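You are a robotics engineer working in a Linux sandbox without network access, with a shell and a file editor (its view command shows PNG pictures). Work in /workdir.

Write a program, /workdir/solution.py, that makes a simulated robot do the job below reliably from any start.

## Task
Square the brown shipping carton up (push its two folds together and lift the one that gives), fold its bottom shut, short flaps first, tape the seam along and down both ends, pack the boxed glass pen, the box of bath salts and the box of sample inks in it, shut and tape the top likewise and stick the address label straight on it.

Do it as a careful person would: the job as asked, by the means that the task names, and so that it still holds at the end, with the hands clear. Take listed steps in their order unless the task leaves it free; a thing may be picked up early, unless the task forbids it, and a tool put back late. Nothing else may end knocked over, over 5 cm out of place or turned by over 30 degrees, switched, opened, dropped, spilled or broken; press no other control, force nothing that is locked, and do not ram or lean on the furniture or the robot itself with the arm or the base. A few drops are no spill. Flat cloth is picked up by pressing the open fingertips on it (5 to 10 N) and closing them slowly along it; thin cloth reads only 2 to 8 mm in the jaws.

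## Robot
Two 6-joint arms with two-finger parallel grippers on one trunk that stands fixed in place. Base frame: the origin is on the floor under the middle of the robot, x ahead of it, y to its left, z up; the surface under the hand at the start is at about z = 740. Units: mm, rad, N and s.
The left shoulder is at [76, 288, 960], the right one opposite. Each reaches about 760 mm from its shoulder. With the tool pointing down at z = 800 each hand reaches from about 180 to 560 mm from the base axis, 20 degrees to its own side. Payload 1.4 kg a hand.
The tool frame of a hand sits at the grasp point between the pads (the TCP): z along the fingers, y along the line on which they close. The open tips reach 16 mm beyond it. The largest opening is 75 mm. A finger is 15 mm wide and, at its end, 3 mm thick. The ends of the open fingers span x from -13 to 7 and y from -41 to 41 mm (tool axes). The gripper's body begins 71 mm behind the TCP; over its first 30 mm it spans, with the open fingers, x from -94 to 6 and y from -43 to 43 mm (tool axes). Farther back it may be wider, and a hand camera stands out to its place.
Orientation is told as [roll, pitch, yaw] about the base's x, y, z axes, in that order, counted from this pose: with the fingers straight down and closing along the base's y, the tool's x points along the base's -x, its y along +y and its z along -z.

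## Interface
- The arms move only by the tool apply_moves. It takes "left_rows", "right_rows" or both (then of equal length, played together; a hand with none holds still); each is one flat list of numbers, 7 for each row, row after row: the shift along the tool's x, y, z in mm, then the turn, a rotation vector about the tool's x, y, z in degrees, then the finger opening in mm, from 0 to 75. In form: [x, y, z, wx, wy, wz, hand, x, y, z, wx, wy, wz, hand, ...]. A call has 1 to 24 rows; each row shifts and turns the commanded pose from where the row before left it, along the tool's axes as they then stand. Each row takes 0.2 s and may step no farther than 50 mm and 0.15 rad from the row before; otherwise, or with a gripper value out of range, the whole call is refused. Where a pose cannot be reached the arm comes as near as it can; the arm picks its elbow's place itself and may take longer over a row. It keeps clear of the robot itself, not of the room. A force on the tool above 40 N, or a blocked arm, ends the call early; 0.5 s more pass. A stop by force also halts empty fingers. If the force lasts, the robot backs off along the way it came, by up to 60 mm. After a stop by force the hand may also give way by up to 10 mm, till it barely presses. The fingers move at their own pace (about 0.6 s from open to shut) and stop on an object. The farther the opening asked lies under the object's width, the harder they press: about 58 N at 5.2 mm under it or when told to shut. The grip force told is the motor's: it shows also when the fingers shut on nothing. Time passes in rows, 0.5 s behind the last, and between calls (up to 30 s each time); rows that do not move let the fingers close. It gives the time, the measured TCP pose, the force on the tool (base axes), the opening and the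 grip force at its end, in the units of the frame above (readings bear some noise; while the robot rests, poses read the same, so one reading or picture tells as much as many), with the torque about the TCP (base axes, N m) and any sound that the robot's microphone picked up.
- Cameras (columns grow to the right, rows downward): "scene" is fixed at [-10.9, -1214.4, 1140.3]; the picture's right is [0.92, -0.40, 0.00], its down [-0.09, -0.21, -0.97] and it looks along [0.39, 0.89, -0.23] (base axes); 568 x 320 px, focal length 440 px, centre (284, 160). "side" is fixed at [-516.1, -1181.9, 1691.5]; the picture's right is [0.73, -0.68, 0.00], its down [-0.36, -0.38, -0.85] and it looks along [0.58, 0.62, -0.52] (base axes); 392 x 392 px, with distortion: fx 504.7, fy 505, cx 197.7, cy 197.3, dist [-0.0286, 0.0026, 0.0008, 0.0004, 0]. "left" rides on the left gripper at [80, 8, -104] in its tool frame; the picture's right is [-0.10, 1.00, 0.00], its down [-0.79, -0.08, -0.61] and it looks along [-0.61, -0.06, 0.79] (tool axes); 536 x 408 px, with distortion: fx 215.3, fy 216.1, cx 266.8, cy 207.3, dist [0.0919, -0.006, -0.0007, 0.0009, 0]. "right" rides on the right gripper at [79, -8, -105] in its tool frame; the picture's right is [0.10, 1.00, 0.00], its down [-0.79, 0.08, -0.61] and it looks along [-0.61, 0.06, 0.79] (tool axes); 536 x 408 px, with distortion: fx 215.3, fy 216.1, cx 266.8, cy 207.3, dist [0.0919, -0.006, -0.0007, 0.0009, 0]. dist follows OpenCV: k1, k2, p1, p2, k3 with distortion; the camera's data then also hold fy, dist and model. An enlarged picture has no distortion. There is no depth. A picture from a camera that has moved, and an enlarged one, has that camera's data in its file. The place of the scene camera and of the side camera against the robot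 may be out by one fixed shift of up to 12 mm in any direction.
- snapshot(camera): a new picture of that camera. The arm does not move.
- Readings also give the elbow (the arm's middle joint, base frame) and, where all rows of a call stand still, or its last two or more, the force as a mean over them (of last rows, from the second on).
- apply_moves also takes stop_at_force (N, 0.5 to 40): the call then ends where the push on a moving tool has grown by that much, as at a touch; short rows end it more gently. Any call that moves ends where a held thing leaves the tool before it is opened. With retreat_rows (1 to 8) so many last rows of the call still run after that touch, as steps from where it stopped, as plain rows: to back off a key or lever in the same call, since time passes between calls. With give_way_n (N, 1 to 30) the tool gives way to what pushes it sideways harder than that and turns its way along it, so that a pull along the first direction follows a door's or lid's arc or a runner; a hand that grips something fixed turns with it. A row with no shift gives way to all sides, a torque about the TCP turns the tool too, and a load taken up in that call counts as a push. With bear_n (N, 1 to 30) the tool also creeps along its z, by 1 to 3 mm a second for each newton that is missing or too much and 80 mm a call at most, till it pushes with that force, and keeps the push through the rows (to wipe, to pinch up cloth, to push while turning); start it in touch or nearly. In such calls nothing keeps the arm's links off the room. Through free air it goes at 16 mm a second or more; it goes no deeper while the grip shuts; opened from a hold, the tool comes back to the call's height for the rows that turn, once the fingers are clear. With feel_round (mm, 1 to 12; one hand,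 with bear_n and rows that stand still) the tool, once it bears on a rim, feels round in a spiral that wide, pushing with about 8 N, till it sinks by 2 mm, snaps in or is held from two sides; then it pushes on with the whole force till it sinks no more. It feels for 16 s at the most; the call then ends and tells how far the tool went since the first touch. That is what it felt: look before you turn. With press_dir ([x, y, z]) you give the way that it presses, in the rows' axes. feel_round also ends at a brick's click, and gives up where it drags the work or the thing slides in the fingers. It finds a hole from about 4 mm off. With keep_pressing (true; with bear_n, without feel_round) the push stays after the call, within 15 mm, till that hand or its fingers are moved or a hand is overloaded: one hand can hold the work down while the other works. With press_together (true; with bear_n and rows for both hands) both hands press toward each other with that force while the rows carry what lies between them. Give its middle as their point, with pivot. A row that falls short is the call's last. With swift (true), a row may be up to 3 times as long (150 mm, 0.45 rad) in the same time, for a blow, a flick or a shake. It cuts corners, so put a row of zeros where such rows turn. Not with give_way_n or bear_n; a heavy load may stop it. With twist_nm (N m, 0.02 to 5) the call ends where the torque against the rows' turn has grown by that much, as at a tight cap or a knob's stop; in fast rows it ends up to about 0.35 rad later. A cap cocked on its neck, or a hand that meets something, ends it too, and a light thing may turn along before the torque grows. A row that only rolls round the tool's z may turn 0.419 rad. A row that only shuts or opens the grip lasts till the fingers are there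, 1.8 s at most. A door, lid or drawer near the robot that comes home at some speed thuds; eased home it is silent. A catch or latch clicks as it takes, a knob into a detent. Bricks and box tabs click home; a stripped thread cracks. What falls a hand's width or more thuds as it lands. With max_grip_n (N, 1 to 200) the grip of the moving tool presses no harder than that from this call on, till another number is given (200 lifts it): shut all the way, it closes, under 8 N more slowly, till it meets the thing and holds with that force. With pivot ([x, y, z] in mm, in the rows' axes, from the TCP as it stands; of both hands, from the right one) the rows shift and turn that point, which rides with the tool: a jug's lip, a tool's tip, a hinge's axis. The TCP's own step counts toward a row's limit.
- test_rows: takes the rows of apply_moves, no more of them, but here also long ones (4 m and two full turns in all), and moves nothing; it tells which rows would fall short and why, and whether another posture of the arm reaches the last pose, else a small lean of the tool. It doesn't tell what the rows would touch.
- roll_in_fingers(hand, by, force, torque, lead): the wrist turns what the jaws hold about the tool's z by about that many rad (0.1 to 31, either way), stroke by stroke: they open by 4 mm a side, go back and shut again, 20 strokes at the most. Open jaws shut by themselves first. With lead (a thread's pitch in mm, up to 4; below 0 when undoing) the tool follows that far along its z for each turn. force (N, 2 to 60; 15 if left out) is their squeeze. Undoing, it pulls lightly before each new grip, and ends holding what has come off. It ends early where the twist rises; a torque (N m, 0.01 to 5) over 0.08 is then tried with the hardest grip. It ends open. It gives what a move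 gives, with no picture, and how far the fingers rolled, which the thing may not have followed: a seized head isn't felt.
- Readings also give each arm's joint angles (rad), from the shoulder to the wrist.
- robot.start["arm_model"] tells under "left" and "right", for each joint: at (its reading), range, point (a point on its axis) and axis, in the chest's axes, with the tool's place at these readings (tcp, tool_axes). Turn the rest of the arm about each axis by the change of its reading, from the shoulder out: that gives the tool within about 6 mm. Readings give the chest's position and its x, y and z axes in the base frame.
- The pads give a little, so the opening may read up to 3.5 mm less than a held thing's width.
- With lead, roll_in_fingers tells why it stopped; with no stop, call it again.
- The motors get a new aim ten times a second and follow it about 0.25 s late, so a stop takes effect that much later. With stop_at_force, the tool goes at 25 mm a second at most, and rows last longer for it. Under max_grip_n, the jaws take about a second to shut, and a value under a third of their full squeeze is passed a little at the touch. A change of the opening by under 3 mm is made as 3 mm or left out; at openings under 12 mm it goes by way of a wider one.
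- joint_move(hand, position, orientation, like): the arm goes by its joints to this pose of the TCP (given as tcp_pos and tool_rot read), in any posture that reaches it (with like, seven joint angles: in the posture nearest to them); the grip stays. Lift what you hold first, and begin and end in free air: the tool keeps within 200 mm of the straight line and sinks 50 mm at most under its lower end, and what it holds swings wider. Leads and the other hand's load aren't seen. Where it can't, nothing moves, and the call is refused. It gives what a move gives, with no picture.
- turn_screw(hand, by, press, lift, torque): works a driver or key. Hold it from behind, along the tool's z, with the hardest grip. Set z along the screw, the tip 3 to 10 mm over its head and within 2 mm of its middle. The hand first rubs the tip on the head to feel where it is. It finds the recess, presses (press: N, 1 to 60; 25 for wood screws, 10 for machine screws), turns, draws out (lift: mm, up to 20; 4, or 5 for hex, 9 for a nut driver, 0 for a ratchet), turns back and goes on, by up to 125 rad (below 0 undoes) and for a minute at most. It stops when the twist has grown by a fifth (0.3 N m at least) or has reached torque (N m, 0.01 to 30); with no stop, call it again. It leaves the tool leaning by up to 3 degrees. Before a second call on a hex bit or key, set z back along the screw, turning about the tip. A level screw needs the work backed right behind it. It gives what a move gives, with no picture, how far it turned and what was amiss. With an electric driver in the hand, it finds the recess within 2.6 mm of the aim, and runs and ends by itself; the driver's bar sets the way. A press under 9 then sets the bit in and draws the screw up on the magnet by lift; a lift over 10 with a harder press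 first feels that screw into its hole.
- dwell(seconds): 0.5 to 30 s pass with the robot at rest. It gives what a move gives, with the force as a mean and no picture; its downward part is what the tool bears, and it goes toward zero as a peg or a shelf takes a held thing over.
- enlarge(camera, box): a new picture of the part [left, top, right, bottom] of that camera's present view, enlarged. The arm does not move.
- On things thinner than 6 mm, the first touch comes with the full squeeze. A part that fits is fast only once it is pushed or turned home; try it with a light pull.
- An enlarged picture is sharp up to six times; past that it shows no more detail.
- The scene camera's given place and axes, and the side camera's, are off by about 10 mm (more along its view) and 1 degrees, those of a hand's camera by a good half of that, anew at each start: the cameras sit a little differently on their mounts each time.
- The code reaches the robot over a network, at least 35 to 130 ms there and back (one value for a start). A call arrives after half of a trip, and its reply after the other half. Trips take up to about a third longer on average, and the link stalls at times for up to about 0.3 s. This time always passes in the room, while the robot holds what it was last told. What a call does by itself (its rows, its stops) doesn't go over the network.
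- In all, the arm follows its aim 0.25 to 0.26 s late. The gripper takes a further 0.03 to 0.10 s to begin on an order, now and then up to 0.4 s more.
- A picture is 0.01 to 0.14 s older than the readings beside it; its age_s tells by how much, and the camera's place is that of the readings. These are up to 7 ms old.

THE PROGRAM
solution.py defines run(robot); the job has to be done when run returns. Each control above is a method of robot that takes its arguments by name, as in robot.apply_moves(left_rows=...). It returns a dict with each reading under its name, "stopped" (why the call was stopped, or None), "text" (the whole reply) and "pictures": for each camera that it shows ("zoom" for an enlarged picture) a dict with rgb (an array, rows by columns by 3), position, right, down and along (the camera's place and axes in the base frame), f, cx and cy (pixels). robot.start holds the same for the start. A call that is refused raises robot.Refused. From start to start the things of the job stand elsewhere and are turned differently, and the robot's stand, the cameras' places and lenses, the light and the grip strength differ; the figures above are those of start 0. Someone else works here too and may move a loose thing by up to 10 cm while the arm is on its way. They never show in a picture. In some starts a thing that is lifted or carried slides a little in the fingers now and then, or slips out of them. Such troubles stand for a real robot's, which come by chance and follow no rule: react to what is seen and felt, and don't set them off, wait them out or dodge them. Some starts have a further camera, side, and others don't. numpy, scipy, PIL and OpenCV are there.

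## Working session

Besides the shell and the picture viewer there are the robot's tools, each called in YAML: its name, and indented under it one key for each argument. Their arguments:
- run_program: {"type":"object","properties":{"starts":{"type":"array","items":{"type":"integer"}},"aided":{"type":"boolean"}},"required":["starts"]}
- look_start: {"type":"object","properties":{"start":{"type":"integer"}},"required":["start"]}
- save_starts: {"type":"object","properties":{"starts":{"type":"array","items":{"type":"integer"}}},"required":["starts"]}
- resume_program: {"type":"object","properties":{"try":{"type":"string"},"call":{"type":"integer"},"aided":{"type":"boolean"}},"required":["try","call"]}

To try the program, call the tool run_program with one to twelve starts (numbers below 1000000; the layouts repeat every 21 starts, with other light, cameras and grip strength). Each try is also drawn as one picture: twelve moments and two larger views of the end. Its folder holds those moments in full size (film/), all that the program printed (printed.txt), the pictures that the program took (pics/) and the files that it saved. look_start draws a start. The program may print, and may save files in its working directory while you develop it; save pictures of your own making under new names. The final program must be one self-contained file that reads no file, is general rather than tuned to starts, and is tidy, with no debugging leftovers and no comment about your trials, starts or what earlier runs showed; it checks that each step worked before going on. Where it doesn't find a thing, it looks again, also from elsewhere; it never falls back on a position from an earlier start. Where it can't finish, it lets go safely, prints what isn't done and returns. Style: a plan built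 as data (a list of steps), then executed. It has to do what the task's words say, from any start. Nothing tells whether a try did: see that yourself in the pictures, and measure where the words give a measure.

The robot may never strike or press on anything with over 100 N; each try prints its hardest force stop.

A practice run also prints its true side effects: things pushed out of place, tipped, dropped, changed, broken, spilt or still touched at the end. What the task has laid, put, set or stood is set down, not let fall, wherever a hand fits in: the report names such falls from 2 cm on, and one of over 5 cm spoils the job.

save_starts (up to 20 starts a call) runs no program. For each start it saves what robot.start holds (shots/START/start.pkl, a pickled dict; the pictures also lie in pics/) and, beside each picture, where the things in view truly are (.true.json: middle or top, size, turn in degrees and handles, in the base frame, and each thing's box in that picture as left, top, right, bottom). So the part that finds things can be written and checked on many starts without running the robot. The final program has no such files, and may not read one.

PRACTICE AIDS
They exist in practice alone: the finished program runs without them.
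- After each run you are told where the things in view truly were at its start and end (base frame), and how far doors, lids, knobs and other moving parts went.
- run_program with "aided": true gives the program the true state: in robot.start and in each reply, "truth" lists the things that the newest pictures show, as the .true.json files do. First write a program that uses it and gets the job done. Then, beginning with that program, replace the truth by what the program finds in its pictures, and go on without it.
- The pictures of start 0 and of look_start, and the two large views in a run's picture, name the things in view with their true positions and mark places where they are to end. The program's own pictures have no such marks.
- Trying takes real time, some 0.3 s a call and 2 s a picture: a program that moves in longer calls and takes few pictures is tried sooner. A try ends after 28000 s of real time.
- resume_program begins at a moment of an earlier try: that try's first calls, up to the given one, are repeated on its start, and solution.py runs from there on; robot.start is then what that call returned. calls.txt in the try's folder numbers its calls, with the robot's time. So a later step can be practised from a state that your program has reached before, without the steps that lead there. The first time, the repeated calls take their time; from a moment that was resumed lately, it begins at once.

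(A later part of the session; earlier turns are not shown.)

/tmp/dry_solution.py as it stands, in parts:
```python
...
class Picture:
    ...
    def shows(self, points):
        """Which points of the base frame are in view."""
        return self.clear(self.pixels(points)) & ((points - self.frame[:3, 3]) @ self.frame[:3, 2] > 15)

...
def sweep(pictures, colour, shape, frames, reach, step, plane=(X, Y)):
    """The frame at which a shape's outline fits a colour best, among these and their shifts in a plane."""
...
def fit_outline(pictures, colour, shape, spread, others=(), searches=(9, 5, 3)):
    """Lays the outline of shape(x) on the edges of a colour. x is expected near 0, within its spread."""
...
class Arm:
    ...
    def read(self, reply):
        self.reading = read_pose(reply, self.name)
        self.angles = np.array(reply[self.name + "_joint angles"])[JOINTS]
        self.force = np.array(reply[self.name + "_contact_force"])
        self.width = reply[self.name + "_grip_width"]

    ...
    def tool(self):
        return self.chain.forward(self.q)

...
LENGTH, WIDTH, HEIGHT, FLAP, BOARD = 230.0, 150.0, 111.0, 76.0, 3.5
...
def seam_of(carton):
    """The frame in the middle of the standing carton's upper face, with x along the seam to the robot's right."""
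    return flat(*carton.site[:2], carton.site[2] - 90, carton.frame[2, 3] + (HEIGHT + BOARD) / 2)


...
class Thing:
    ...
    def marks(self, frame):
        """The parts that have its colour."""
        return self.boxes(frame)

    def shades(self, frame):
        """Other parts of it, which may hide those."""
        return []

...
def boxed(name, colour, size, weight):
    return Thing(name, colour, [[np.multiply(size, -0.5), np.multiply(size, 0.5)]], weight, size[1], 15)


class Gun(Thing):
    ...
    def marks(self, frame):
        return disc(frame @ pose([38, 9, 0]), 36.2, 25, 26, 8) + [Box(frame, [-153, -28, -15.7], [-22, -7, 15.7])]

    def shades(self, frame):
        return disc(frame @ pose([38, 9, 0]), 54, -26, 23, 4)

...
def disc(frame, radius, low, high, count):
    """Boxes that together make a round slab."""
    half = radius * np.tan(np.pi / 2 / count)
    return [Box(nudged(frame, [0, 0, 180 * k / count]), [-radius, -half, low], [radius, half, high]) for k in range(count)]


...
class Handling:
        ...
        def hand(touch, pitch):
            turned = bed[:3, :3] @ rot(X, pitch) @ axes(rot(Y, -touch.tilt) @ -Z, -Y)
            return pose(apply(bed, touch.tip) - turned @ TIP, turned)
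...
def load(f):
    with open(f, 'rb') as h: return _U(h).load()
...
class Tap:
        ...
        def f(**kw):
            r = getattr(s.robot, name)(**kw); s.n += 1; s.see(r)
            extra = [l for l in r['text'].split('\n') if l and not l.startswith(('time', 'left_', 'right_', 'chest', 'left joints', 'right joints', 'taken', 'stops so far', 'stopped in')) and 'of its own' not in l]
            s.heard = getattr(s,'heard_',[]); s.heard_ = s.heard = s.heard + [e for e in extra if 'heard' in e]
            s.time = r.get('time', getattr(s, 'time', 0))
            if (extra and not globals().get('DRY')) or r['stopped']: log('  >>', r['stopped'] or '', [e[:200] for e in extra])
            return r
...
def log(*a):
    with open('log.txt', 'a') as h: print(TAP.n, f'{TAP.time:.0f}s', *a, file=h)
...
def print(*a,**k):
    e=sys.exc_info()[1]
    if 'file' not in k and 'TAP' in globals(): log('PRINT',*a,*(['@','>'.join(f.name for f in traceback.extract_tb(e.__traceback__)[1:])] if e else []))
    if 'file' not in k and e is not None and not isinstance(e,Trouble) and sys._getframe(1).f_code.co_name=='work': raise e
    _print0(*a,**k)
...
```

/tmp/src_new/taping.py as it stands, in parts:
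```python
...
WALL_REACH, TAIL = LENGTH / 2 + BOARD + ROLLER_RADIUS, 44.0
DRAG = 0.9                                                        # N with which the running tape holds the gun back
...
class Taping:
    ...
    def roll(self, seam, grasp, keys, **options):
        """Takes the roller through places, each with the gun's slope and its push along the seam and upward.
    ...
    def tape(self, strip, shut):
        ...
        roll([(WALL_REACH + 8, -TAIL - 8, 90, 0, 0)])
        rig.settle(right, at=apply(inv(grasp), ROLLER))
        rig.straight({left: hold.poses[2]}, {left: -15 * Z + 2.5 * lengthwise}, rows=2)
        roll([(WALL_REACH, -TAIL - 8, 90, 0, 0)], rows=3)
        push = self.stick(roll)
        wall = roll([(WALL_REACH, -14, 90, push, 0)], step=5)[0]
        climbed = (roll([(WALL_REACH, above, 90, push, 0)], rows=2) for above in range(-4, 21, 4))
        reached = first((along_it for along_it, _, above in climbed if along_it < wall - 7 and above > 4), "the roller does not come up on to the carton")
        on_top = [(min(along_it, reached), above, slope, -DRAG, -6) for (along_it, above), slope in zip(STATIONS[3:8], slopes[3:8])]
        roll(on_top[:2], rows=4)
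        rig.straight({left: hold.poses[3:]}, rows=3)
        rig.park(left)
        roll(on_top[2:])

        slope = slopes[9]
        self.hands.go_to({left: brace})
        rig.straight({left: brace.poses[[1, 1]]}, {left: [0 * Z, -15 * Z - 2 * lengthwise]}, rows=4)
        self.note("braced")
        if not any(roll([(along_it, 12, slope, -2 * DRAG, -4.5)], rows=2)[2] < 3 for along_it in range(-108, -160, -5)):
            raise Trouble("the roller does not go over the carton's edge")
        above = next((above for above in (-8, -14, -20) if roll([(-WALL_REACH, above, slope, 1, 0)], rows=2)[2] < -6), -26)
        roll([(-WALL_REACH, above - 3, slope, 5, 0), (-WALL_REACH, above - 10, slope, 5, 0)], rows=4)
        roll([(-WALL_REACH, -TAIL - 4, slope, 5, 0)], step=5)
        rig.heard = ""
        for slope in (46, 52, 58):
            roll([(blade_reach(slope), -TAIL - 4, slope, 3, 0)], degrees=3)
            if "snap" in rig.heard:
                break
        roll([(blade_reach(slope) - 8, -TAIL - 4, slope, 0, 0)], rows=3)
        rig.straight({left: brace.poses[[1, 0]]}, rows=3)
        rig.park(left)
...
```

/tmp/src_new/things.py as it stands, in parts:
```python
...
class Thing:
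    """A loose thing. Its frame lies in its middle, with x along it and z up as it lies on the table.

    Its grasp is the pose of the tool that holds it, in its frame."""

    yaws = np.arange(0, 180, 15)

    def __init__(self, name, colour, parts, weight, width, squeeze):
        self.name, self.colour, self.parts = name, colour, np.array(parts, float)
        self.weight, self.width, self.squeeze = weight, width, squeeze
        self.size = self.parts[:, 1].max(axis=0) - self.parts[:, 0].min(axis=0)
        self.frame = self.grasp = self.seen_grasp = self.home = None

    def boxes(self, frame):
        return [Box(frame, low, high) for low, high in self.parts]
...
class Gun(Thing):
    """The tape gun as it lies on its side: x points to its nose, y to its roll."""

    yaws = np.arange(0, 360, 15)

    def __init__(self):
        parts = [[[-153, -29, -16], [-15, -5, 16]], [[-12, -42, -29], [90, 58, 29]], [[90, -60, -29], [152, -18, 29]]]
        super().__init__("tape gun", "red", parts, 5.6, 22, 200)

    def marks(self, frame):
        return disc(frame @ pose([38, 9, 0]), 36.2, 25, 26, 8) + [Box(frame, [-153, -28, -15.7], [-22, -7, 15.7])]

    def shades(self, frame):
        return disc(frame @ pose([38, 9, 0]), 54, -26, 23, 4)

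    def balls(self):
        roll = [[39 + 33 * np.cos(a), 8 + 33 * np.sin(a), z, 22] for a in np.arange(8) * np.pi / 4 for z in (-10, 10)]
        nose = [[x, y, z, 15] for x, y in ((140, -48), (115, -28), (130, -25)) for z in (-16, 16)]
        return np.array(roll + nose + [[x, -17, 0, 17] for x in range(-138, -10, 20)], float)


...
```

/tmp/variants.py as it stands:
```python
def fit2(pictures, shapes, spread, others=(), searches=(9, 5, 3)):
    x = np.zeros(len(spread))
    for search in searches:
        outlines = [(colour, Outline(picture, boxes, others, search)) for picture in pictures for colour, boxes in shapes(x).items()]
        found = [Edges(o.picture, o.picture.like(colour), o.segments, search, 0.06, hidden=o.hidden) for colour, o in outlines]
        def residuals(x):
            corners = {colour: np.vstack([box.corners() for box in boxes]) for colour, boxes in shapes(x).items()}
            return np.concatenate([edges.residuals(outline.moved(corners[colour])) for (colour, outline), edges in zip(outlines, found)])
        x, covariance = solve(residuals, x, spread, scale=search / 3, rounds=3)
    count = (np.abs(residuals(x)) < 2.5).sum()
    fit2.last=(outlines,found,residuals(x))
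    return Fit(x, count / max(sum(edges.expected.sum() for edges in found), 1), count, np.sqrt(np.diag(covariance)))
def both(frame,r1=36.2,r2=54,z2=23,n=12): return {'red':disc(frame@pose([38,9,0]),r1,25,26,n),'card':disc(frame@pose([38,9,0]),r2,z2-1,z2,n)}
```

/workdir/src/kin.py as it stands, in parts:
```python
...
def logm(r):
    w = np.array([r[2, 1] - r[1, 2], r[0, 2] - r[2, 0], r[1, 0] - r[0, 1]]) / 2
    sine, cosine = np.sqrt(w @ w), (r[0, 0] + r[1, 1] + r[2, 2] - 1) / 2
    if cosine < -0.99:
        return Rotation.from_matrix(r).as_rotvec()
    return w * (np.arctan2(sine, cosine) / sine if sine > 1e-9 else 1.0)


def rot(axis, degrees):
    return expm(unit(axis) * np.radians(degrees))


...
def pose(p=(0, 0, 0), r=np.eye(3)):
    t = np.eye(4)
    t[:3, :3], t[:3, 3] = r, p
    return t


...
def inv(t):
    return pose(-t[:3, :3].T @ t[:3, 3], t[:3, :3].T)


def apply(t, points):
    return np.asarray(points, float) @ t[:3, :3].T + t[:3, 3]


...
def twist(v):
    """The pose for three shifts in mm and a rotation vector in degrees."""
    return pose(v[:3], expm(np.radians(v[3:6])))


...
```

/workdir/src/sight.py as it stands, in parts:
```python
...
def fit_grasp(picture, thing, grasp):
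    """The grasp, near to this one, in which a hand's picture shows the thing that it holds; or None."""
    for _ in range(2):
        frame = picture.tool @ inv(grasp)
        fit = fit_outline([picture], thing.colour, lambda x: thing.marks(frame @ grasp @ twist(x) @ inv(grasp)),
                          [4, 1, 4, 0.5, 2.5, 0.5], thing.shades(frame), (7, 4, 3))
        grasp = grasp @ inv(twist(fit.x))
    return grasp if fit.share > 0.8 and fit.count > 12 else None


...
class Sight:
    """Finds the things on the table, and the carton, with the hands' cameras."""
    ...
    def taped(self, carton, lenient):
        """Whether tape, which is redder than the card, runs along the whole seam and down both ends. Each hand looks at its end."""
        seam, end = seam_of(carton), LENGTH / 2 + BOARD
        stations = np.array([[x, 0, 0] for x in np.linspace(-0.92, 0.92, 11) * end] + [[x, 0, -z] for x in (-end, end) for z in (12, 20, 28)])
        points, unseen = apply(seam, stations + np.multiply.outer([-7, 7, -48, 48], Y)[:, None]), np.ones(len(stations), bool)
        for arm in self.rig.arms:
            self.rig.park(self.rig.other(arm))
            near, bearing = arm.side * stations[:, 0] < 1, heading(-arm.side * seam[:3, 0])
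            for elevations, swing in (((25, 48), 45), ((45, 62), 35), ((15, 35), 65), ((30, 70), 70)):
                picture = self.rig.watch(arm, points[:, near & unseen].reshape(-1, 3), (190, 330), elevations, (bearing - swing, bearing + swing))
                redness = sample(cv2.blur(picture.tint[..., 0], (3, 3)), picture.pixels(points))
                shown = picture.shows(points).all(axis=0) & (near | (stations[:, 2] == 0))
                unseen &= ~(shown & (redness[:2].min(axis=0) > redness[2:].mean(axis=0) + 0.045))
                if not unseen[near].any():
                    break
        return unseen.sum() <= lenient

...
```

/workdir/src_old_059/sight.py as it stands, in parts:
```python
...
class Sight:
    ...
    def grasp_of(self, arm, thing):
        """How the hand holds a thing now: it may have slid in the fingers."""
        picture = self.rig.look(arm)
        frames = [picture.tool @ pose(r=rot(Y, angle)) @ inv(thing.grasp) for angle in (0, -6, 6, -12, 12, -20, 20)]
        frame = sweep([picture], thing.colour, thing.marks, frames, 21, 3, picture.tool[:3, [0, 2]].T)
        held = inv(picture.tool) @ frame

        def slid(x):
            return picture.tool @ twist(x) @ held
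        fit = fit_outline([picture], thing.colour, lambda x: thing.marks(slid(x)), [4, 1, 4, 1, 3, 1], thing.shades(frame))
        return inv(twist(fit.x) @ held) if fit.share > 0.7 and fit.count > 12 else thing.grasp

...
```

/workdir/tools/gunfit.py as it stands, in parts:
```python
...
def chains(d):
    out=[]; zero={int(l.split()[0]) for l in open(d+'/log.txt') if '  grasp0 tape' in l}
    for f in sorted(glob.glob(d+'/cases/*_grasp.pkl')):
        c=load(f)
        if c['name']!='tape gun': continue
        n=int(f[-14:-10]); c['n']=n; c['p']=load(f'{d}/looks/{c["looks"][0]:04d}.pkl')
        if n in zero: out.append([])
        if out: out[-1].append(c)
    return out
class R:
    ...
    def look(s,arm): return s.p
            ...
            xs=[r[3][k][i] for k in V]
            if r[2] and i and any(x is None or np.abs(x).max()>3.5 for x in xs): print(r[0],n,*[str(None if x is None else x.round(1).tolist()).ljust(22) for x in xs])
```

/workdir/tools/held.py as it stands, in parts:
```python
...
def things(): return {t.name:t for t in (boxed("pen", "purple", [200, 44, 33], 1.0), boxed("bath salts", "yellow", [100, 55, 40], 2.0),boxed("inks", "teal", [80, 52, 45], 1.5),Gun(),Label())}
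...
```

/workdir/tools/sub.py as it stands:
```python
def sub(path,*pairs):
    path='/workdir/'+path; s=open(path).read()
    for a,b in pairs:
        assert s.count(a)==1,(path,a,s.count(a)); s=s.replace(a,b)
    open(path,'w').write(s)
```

```bash
cd /workdir && cat >> /tmp/variants.py <<'EOF'
def mk(shapes, shades, from_grasp=False, always_sweep=False, share=0.8, spread=[4, 1, 4, 0.5, 2.5, 0.5]):
    def fg(picture, thing, grasp):
        for _ in range(2):
            frame = picture.tool @ inv(grasp)
            fit = fit2([picture], lambda x: shapes(thing, frame @ grasp @ twist(x) @ inv(grasp)), spread, shades(thing, frame), (7, 4, 3))
            grasp = grasp @ inv(twist(fit.x))
        return grasp if fit.share > share and fit.count > 12 else None
    def grasp_of(self, arm, thing):
        picture, grasp = self.rig.look(arm), thing.grasp if thing.seen_grasp is None or from_grasp else thing.seen_grasp
        found = fg(picture, thing, grasp)
        if found is None and thing.seen_grasp is not None:
            frames = [picture.tool @ pose(r=rot(Y, angle)) @ inv(grasp) for angle in (0, -6, 6, -12, 12, -20, 20)]
            frame = sweep([picture], thing.colour, thing.marks, frames, 21, 3, picture.tool[:3, [0, 2]].T)
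            found = fg(picture, thing, inv(frame) @ picture.tool)
        return found
    return grasp_of
cyl=lambda t,f:{'red':t.marks(f),'card':disc(f@pose([38,9,0]),54,-24,24,12)}
cyl8=lambda t,f:{'red':t.marks(f),'card':disc(f@pose([38,9,0]),54,-24,24,8)}
V={'now':Sight.grasp_of,
   'cyl':mk(cyl,lambda t,f:t.shades(f)),
   'both':mk(lambda t,f:both(f,z2=24),lambda t,f:[]),
   }
EOF
time python3 tools/gunfit.py '10[1356]_*'
```

```text
now nose first unseen 3 / 63 median [ 0.8 -1.  -1.3] mad [0.9 0.5 0.3] | later unseen 3 / 166 median [-0.1 -1.3 -1.1] p50 [0.3 1.4 1.1] p85 [0.7 2.1 1.6]
now tail first unseen 14 / 44 median [-1.8  1.  -0.4] mad [0.7 1.1 0.1] | later unseen 0 / 30 median [-0.7  0.6  0. ] p50 [0.7 0.6 0.1] p85 [1.6 1.3 0.4]
cyl nose first unseen 0 / 63 median [ 0.6 -2.4 -2.1] mad [0.7 0.8 0.6] | later unseen 3 / 166 median [-0.  -0.5 -0.7] p50 [0.2 1.8 1.2] p85 [0.6 3.1 2.4]
cyl tail first unseen 27 / 44 median [-1.1  0.1 -0.4] mad [0.9 1.1 0.1] | later unseen 2 / 17 median [-0.5  0.4 -0. ] p50 [0.5 0.4 0.1] p85 [1.4 1.3 0.5]
both nose first unseen 0 / 63 median [ 0.5 -1.8 -1.7] mad [0.7 0.9 0.5] | later unseen 2 / 166 median [-0.  -0.1 -0.6] p50 [0.2 1.8 1.2] p85 [0.5 3.6 2.7]
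both tail first unseen 42 / 44 median [ 0.9  1.5 -1.8] mad [0.5 0.8 0.9] | later unseen 0 / 2 median [-0.6 -0.6  0.6] p50 [0.7 0.6 0.6] p85 [1.1 1.  1. ]
101_start105 877 [2.4, 2.3, -1.3]       [-1.2, -2.9, -9.1]     [1.9, 3.2, -1.4]      
101_start105 919 None                   [5.6, 2.2, 1.5]        [5.3, 0.5, -0.5]      
101_start107 436 [6.7, -3.8, -5.0]      [6.5, -2.5, -4.5]      [7.7, 4.2, 1.5]       
101_start122 410 [3.7, 0.7, -1.5]       [3.7, 4.7, 0.5]        [3.4, 6.9, 2.3]       
101_start122 455 [-0.1, -0.5, -0.9]     [0.0, -3.2, -2.1]      [0.3, -4.1, -2.9]     
101_start122 845 [0.1, -2.2, -1.1]      [0.7, 3.7, 2.5]        [0.4, 6.3, 4.9]       
101_start122 889 [-0.3, -0.5, -0.8]     [-0.7, -2.7, -2.0]     [0.2, -5.5, -4.3]     
103_start128 369 [-0.0, 0.4, 0.4]       [0.0, 2.0, 1.1]        None                  
103_start131 378 [0.1, -1.6, -0.7]      [0.1, 3.4, 2.1]        [0.5, 4.6, 3.4]       
103_start131 417 [0.3, -2.3, -1.7]      [0.2, -3.9, -2.8]      [-0.0, -4.2, -3.2]    
103_start131 848 [0.7, -4.2, -9.3]      None                   [0.9, 0.7, -5.1]      
103_start143 380 [-0.6, -1.7, -1.0]     [-0.0, 3.9, 2.7]       [0.3, 5.4, 4.2]       
103_start143 422 [-0.1, -1.4, -1.1]     [0.2, -2.8, -1.9]      [0.2, -4.3, -3.3]     
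103_start143 468 [-0.2, -1.5, -0.8]     [0.0, 3.7, 2.7]        [0.3, 5.6, 4.2]       
103_start143 511 [0.3, -2.2, -1.6]      [0.2, -3.4, -2.6]      [0.1, -4.5, -3.4]     
103_start143 939 [-0.2, -1.9, -1.0]     [0.0, 3.7, 2.6]        [0.5, 4.5, 3.6]       
103_start143 980 [-0.1, -1.7, -1.3]     [0.2, -3.6, -2.4]      [-0.1, -3.9, -3.0]    
103_start145 384 [11.0, 1.4, -4.4]      [10.9, -2.2, -7.9]     [11.8, -0.8, -6.2]    
103_start145 472 [0.4, 0.7, -2.4]       [-0.8, -5.1, -7.9]     [0.4, 1.7, -1.7]      
103_start145 928 [2.9, 1.2, -1.7]       [3.0, 2.4, -1.0]       [3.0, 3.7, -0.1]      
105_start200 888 [1.1, 3.6, -0.2]       [0.9, 3.9, -0.2]       [0.7, 3.4, -0.7]      
105_start200 931 [0.9, 1.4, -3.2]       [1.6, 3.6, -0.6]       [1.1, 1.2, -2.9]      
105_start207 742 [-0.1, -1.8, -1.1]     [0.3, 3.6, 2.8]        [0.6, 1.9, 1.3]       
105_start207 782 [-0.0, -1.0, -0.9]     [0.0, -3.6, -2.9]      [-0.0, -1.1, -1.1]    
105_start209 360 [-0.7, -1.4, -0.8]     [-0.7, 4.0, 2.3]       [-0.1, 3.1, 2.0]      
105_start209 828 [-1.0, -0.1, 0.4]      [-0.4, 4.6, 3.4]       [-0.1, 4.9, 4.0]      
105_start209 869 [-0.1, -1.3, -1.0]     [0.8, -4.9, -3.8]      [0.7, -5.2, -4.3]     
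105_start209 921 [-1.3, -1.3, -0.9]     [-0.6, 3.8, 2.4]       None                  
105_start209 962 [-0.3, -1.0, -0.7]     [0.8, -4.3, -3.1]      [0.1, -0.8, -0.8]     
105_start211 886 [-0.2, -1.5, -1.3]     None                   [0.4, 0.4, 0.4]       
105_start213 326 [-0.8, -1.1, -0.9]     [-0.1, 3.5, 2.4]       [0.1, 5.4, 4.1]       
105_start213 368 [-0.5, -0.9, -1.3]     [0.2, -3.4, -2.4]      [0.2, -4.9, -3.8]     
105_start213 747 [-0.4, -0.7, -0.3]     [0.1, 3.7, 2.5]        [0.5, 4.9, 3.7]       
105_start213 786 [0.2, -1.6, -1.0]      [0.3, -3.6, -2.4]      [0.0, -3.9, -2.8]     
106_start200 325 [2.6, 6.9, 1.0]        [1.4, 0.2, -3.9]       [2.4, 2.3, -1.5]      
106_start200 871 None                   [4.5, 2.6, -1.3]       [4.7, 2.8, -0.9]      
106_start200 917 [5.0, 2.1, -1.3]       [-0.0, -2.3, -1.2]     [0.0, -2.1, -1.0]     
106_start201 842 [-0.4, -1.1, -1.6]     [0.1, -1.5, -1.2]      [0.3, -3.8, -2.7]     
106_start215 781 [-3.5, -11.8, -11.2]   [-0.1, 2.1, 1.1]       [-0.1, 3.1, 1.9]      
106_start215 807 [2.3, 5.5, 5.1]        [-0.8, -1.1, -1.5]     [-0.4, -3.6, -3.0]    
106_start216 772 [0.5, 3.2, -2.0]       [-0.3, -2.8, -7.1]     [0.5, 3.9, -1.5]      
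106_start217 424 [-0.6, -0.0, -0.1]     [0.5, 1.7, 0.9]        [-0.1, 3.7, 2.5]      
106_start217 465 [0.3, -2.2, -1.5]      None                   [0.2, -3.3, -2.3]     
106_start217 836 [-1.5, -6.4, -5.6]     [-0.2, -1.2, -1.0]     [-0.2, -1.0, -0.9]    
106_start217 882 None                   [0.3, -2.4, -2.1]      [0.6, -3.7, -2.9]     
real	1m13.112s
user	2m13.793s
sys	0m2.128s
```

```bash
cd /workdir && cat >> /tmp/variants.py <<'EOF'
def ordered(share, from_grasp=False, angles=(0, -6, 6, -12, 12, -20, 20)):
    def fg(picture, thing, grasp, share):
        for _ in range(2):
            frame = picture.tool @ inv(grasp)
            fit = fit_outline([picture], thing.colour, lambda x: thing.marks(frame @ grasp @ twist(x) @ inv(grasp)), [4, 1, 4, 0.5, 2.5, 0.5], thing.shades(frame), (7, 4, 3))
            grasp = grasp @ inv(twist(fit.x))
        return grasp if fit.share > share and fit.count > 12 else None
    def grasp_of(self, arm, thing):
        picture, grasp = self.rig.look(arm), thing.grasp if thing.seen_grasp is None or from_grasp else thing.seen_grasp
        found = fg(picture, thing, grasp, share)
        for angle in angles:
            if found is None and thing.seen_grasp is not None:
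                frame = sweep([picture], thing.colour, thing.marks, [picture.tool @ pose(r=rot(Y, angle)) @ inv(grasp)], 21, 3, picture.tool[:3, [0, 2]].T)
                found = fg(picture, thing, inv(frame) @ picture.tool, share)
        return found
    return grasp_of
V={'ord.8':ordered(0.8),'ord.7':ordered(0.7),'ord.7g':ordered(0.7,True),'both':V['both']}
EOF
sed -i 's/if r\[2\] and i and any(x is None or np.abs(x).max()>3.5 for x in xs)/if r[2] and i and any(x is None or np.abs(x).max()>3.5 for x in xs[:-1])/' tools/gunfit.py
time python3 tools/gunfit.py '10[1356]_*'
```

```text
ord.8 nose first unseen 3 / 63 median [ 0.8 -1.  -1.3] mad [0.9 0.5 0.3] | later unseen 0 / 166 median [-0.1 -1.3 -1. ] p50 [0.3 1.3 1. ] p85 [0.7 2.1 1.6]
ord.8 tail first unseen 14 / 44 median [-1.8  1.  -0.4] mad [0.7 1.1 0.1] | later unseen 0 / 30 median [-0.7  0.6  0. ] p50 [0.7 0.6 0.1] p85 [1.6 1.3 0.4]
ord.7 nose first unseen 3 / 63 median [ 0.8 -1.  -1.3] mad [0.9 0.5 0.3] | later unseen 0 / 166 median [-0.1 -1.3 -1. ] p50 [0.3 1.4 1. ] p85 [0.7 2.  1.5]
ord.7 tail first unseen 11 / 44 median [-1.9  1.  -0.4] mad [0.6 1.2 0.2] | later unseen 0 / 30 median [-0.7  0.6  0. ] p50 [0.7 0.6 0.1] p85 [1.6 1.3 0.4]
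ord.7g nose first unseen 3 / 63 median [ 0.8 -1.  -1.3] mad [0.9 0.5 0.3] | later unseen 0 / 166 median [ 0.1  0.1 -0. ] p50 [0.2 0.6 0.3] p85 [0.6 1.5 0.8]
ord.7g tail first unseen 11 / 44 median [-1.9  1.  -0.4] mad [0.6 1.2 0.2] | later unseen 0 / 30 median [-0.   0.2  0. ] p50 [0.2 0.2 0.1] p85 [1.  0.9 0.3]
both nose first unseen 0 / 63 median [ 0.5 -1.8 -1.7] mad [0.7 0.9 0.5] | later unseen 2 / 166 median [-0.  -0.1 -0.6] p50 [0.2 1.8 1.2] p85 [0.5 3.6 2.7]
both tail first unseen 42 / 44 median [ 0.9  1.5 -1.8] mad [0.5 0.8 0.9] | later unseen 0 / 2 median [-0.6 -0.6  0.6] p50 [0.7 0.6 0.6] p85 [1.1 1.  1. ]
101_start105 486 [0.1, 1.8, -1.1]       [0.1, 1.8, -1.1]       [-2.4, -6.6, -9.6]     [0.8, 0.9, -1.2]      
101_start105 919 [2.4, -3.8, -7.0]      [4.1, 3.4, -0.4]       [4.0, 2.6, -1.0]       [5.3, 0.5, -0.5]      
101_start107 436 [7.9, 0.0, -1.4]       [7.9, 0.0, -1.4]       [9.2, 4.7, 2.6]        [7.7, 4.2, 1.5]       
101_start122 410 [3.7, 0.7, -1.5]       [3.7, 0.7, -1.5]       [4.0, 2.6, 0.3]        [3.4, 6.9, 2.3]       
101_start122 455 [-0.1, -0.5, -0.9]     [-0.1, -0.5, -0.9]     [0.6, 4.6, 2.7]        [0.3, -4.1, -2.9]     
103_start131 848 [1.6, 7.1, -0.6]       [1.6, 7.1, -0.6]       [1.4, 6.3, -1.1]       [0.9, 0.7, -5.1]      
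103_start145 384 [12.8, 7.6, 1.0]       [12.8, 7.6, 1.0]       [12.6, 7.4, 0.5]       [11.8, -0.8, -6.2]    
103_start145 472 [0.4, 0.7, -2.4]       [0.4, 0.7, -2.4]       [0.4, 3.6, -0.4]       [0.4, 1.7, -1.7]      
103_start145 928 [2.9, 1.2, -1.7]       [2.9, 1.2, -1.7]       [3.1, 3.6, 0.2]        [3.0, 3.7, -0.1]      
105_start200 888 [1.1, 3.6, -0.2]       [1.1, 3.6, -0.2]       [1.0, 5.3, 0.4]        [0.7, 3.4, -0.7]      
105_start200 931 [0.9, 1.4, -3.2]       [0.9, 1.4, -3.2]       [2.1, 3.8, -0.1]       [1.1, 1.2, -2.9]      
106_start200 325 [2.6, 6.9, 1.0]        [2.6, 6.9, 1.0]        [2.8, 6.6, 0.8]        [2.4, 2.3, -1.5]      
106_start200 871 [5.3, 5.6, 1.4]        [5.2, 1.3, -0.9]       [5.3, 5.7, 1.4]        [4.7, 2.8, -0.9]      
106_start216 772 [0.5, 3.2, -2.0]       [0.5, 3.2, -2.0]       [0.8, 6.3, 0.2]        [0.5, 3.9, -1.5]      
106_start217 836 [-1.5, -6.4, -5.6]     [-0.0, -2.0, -1.0]     [-0.1, 0.6, 0.6]       [-0.2, -1.0, -0.9]    
106_start217 882 [3.0, 9.8, 8.0]        [0.8, -1.6, -0.8]      [0.5, 0.8, 0.4]        [0.6, -3.7, -2.9]     
real	1m12.457s
user	2m13.320s
sys	0m2.561s
```

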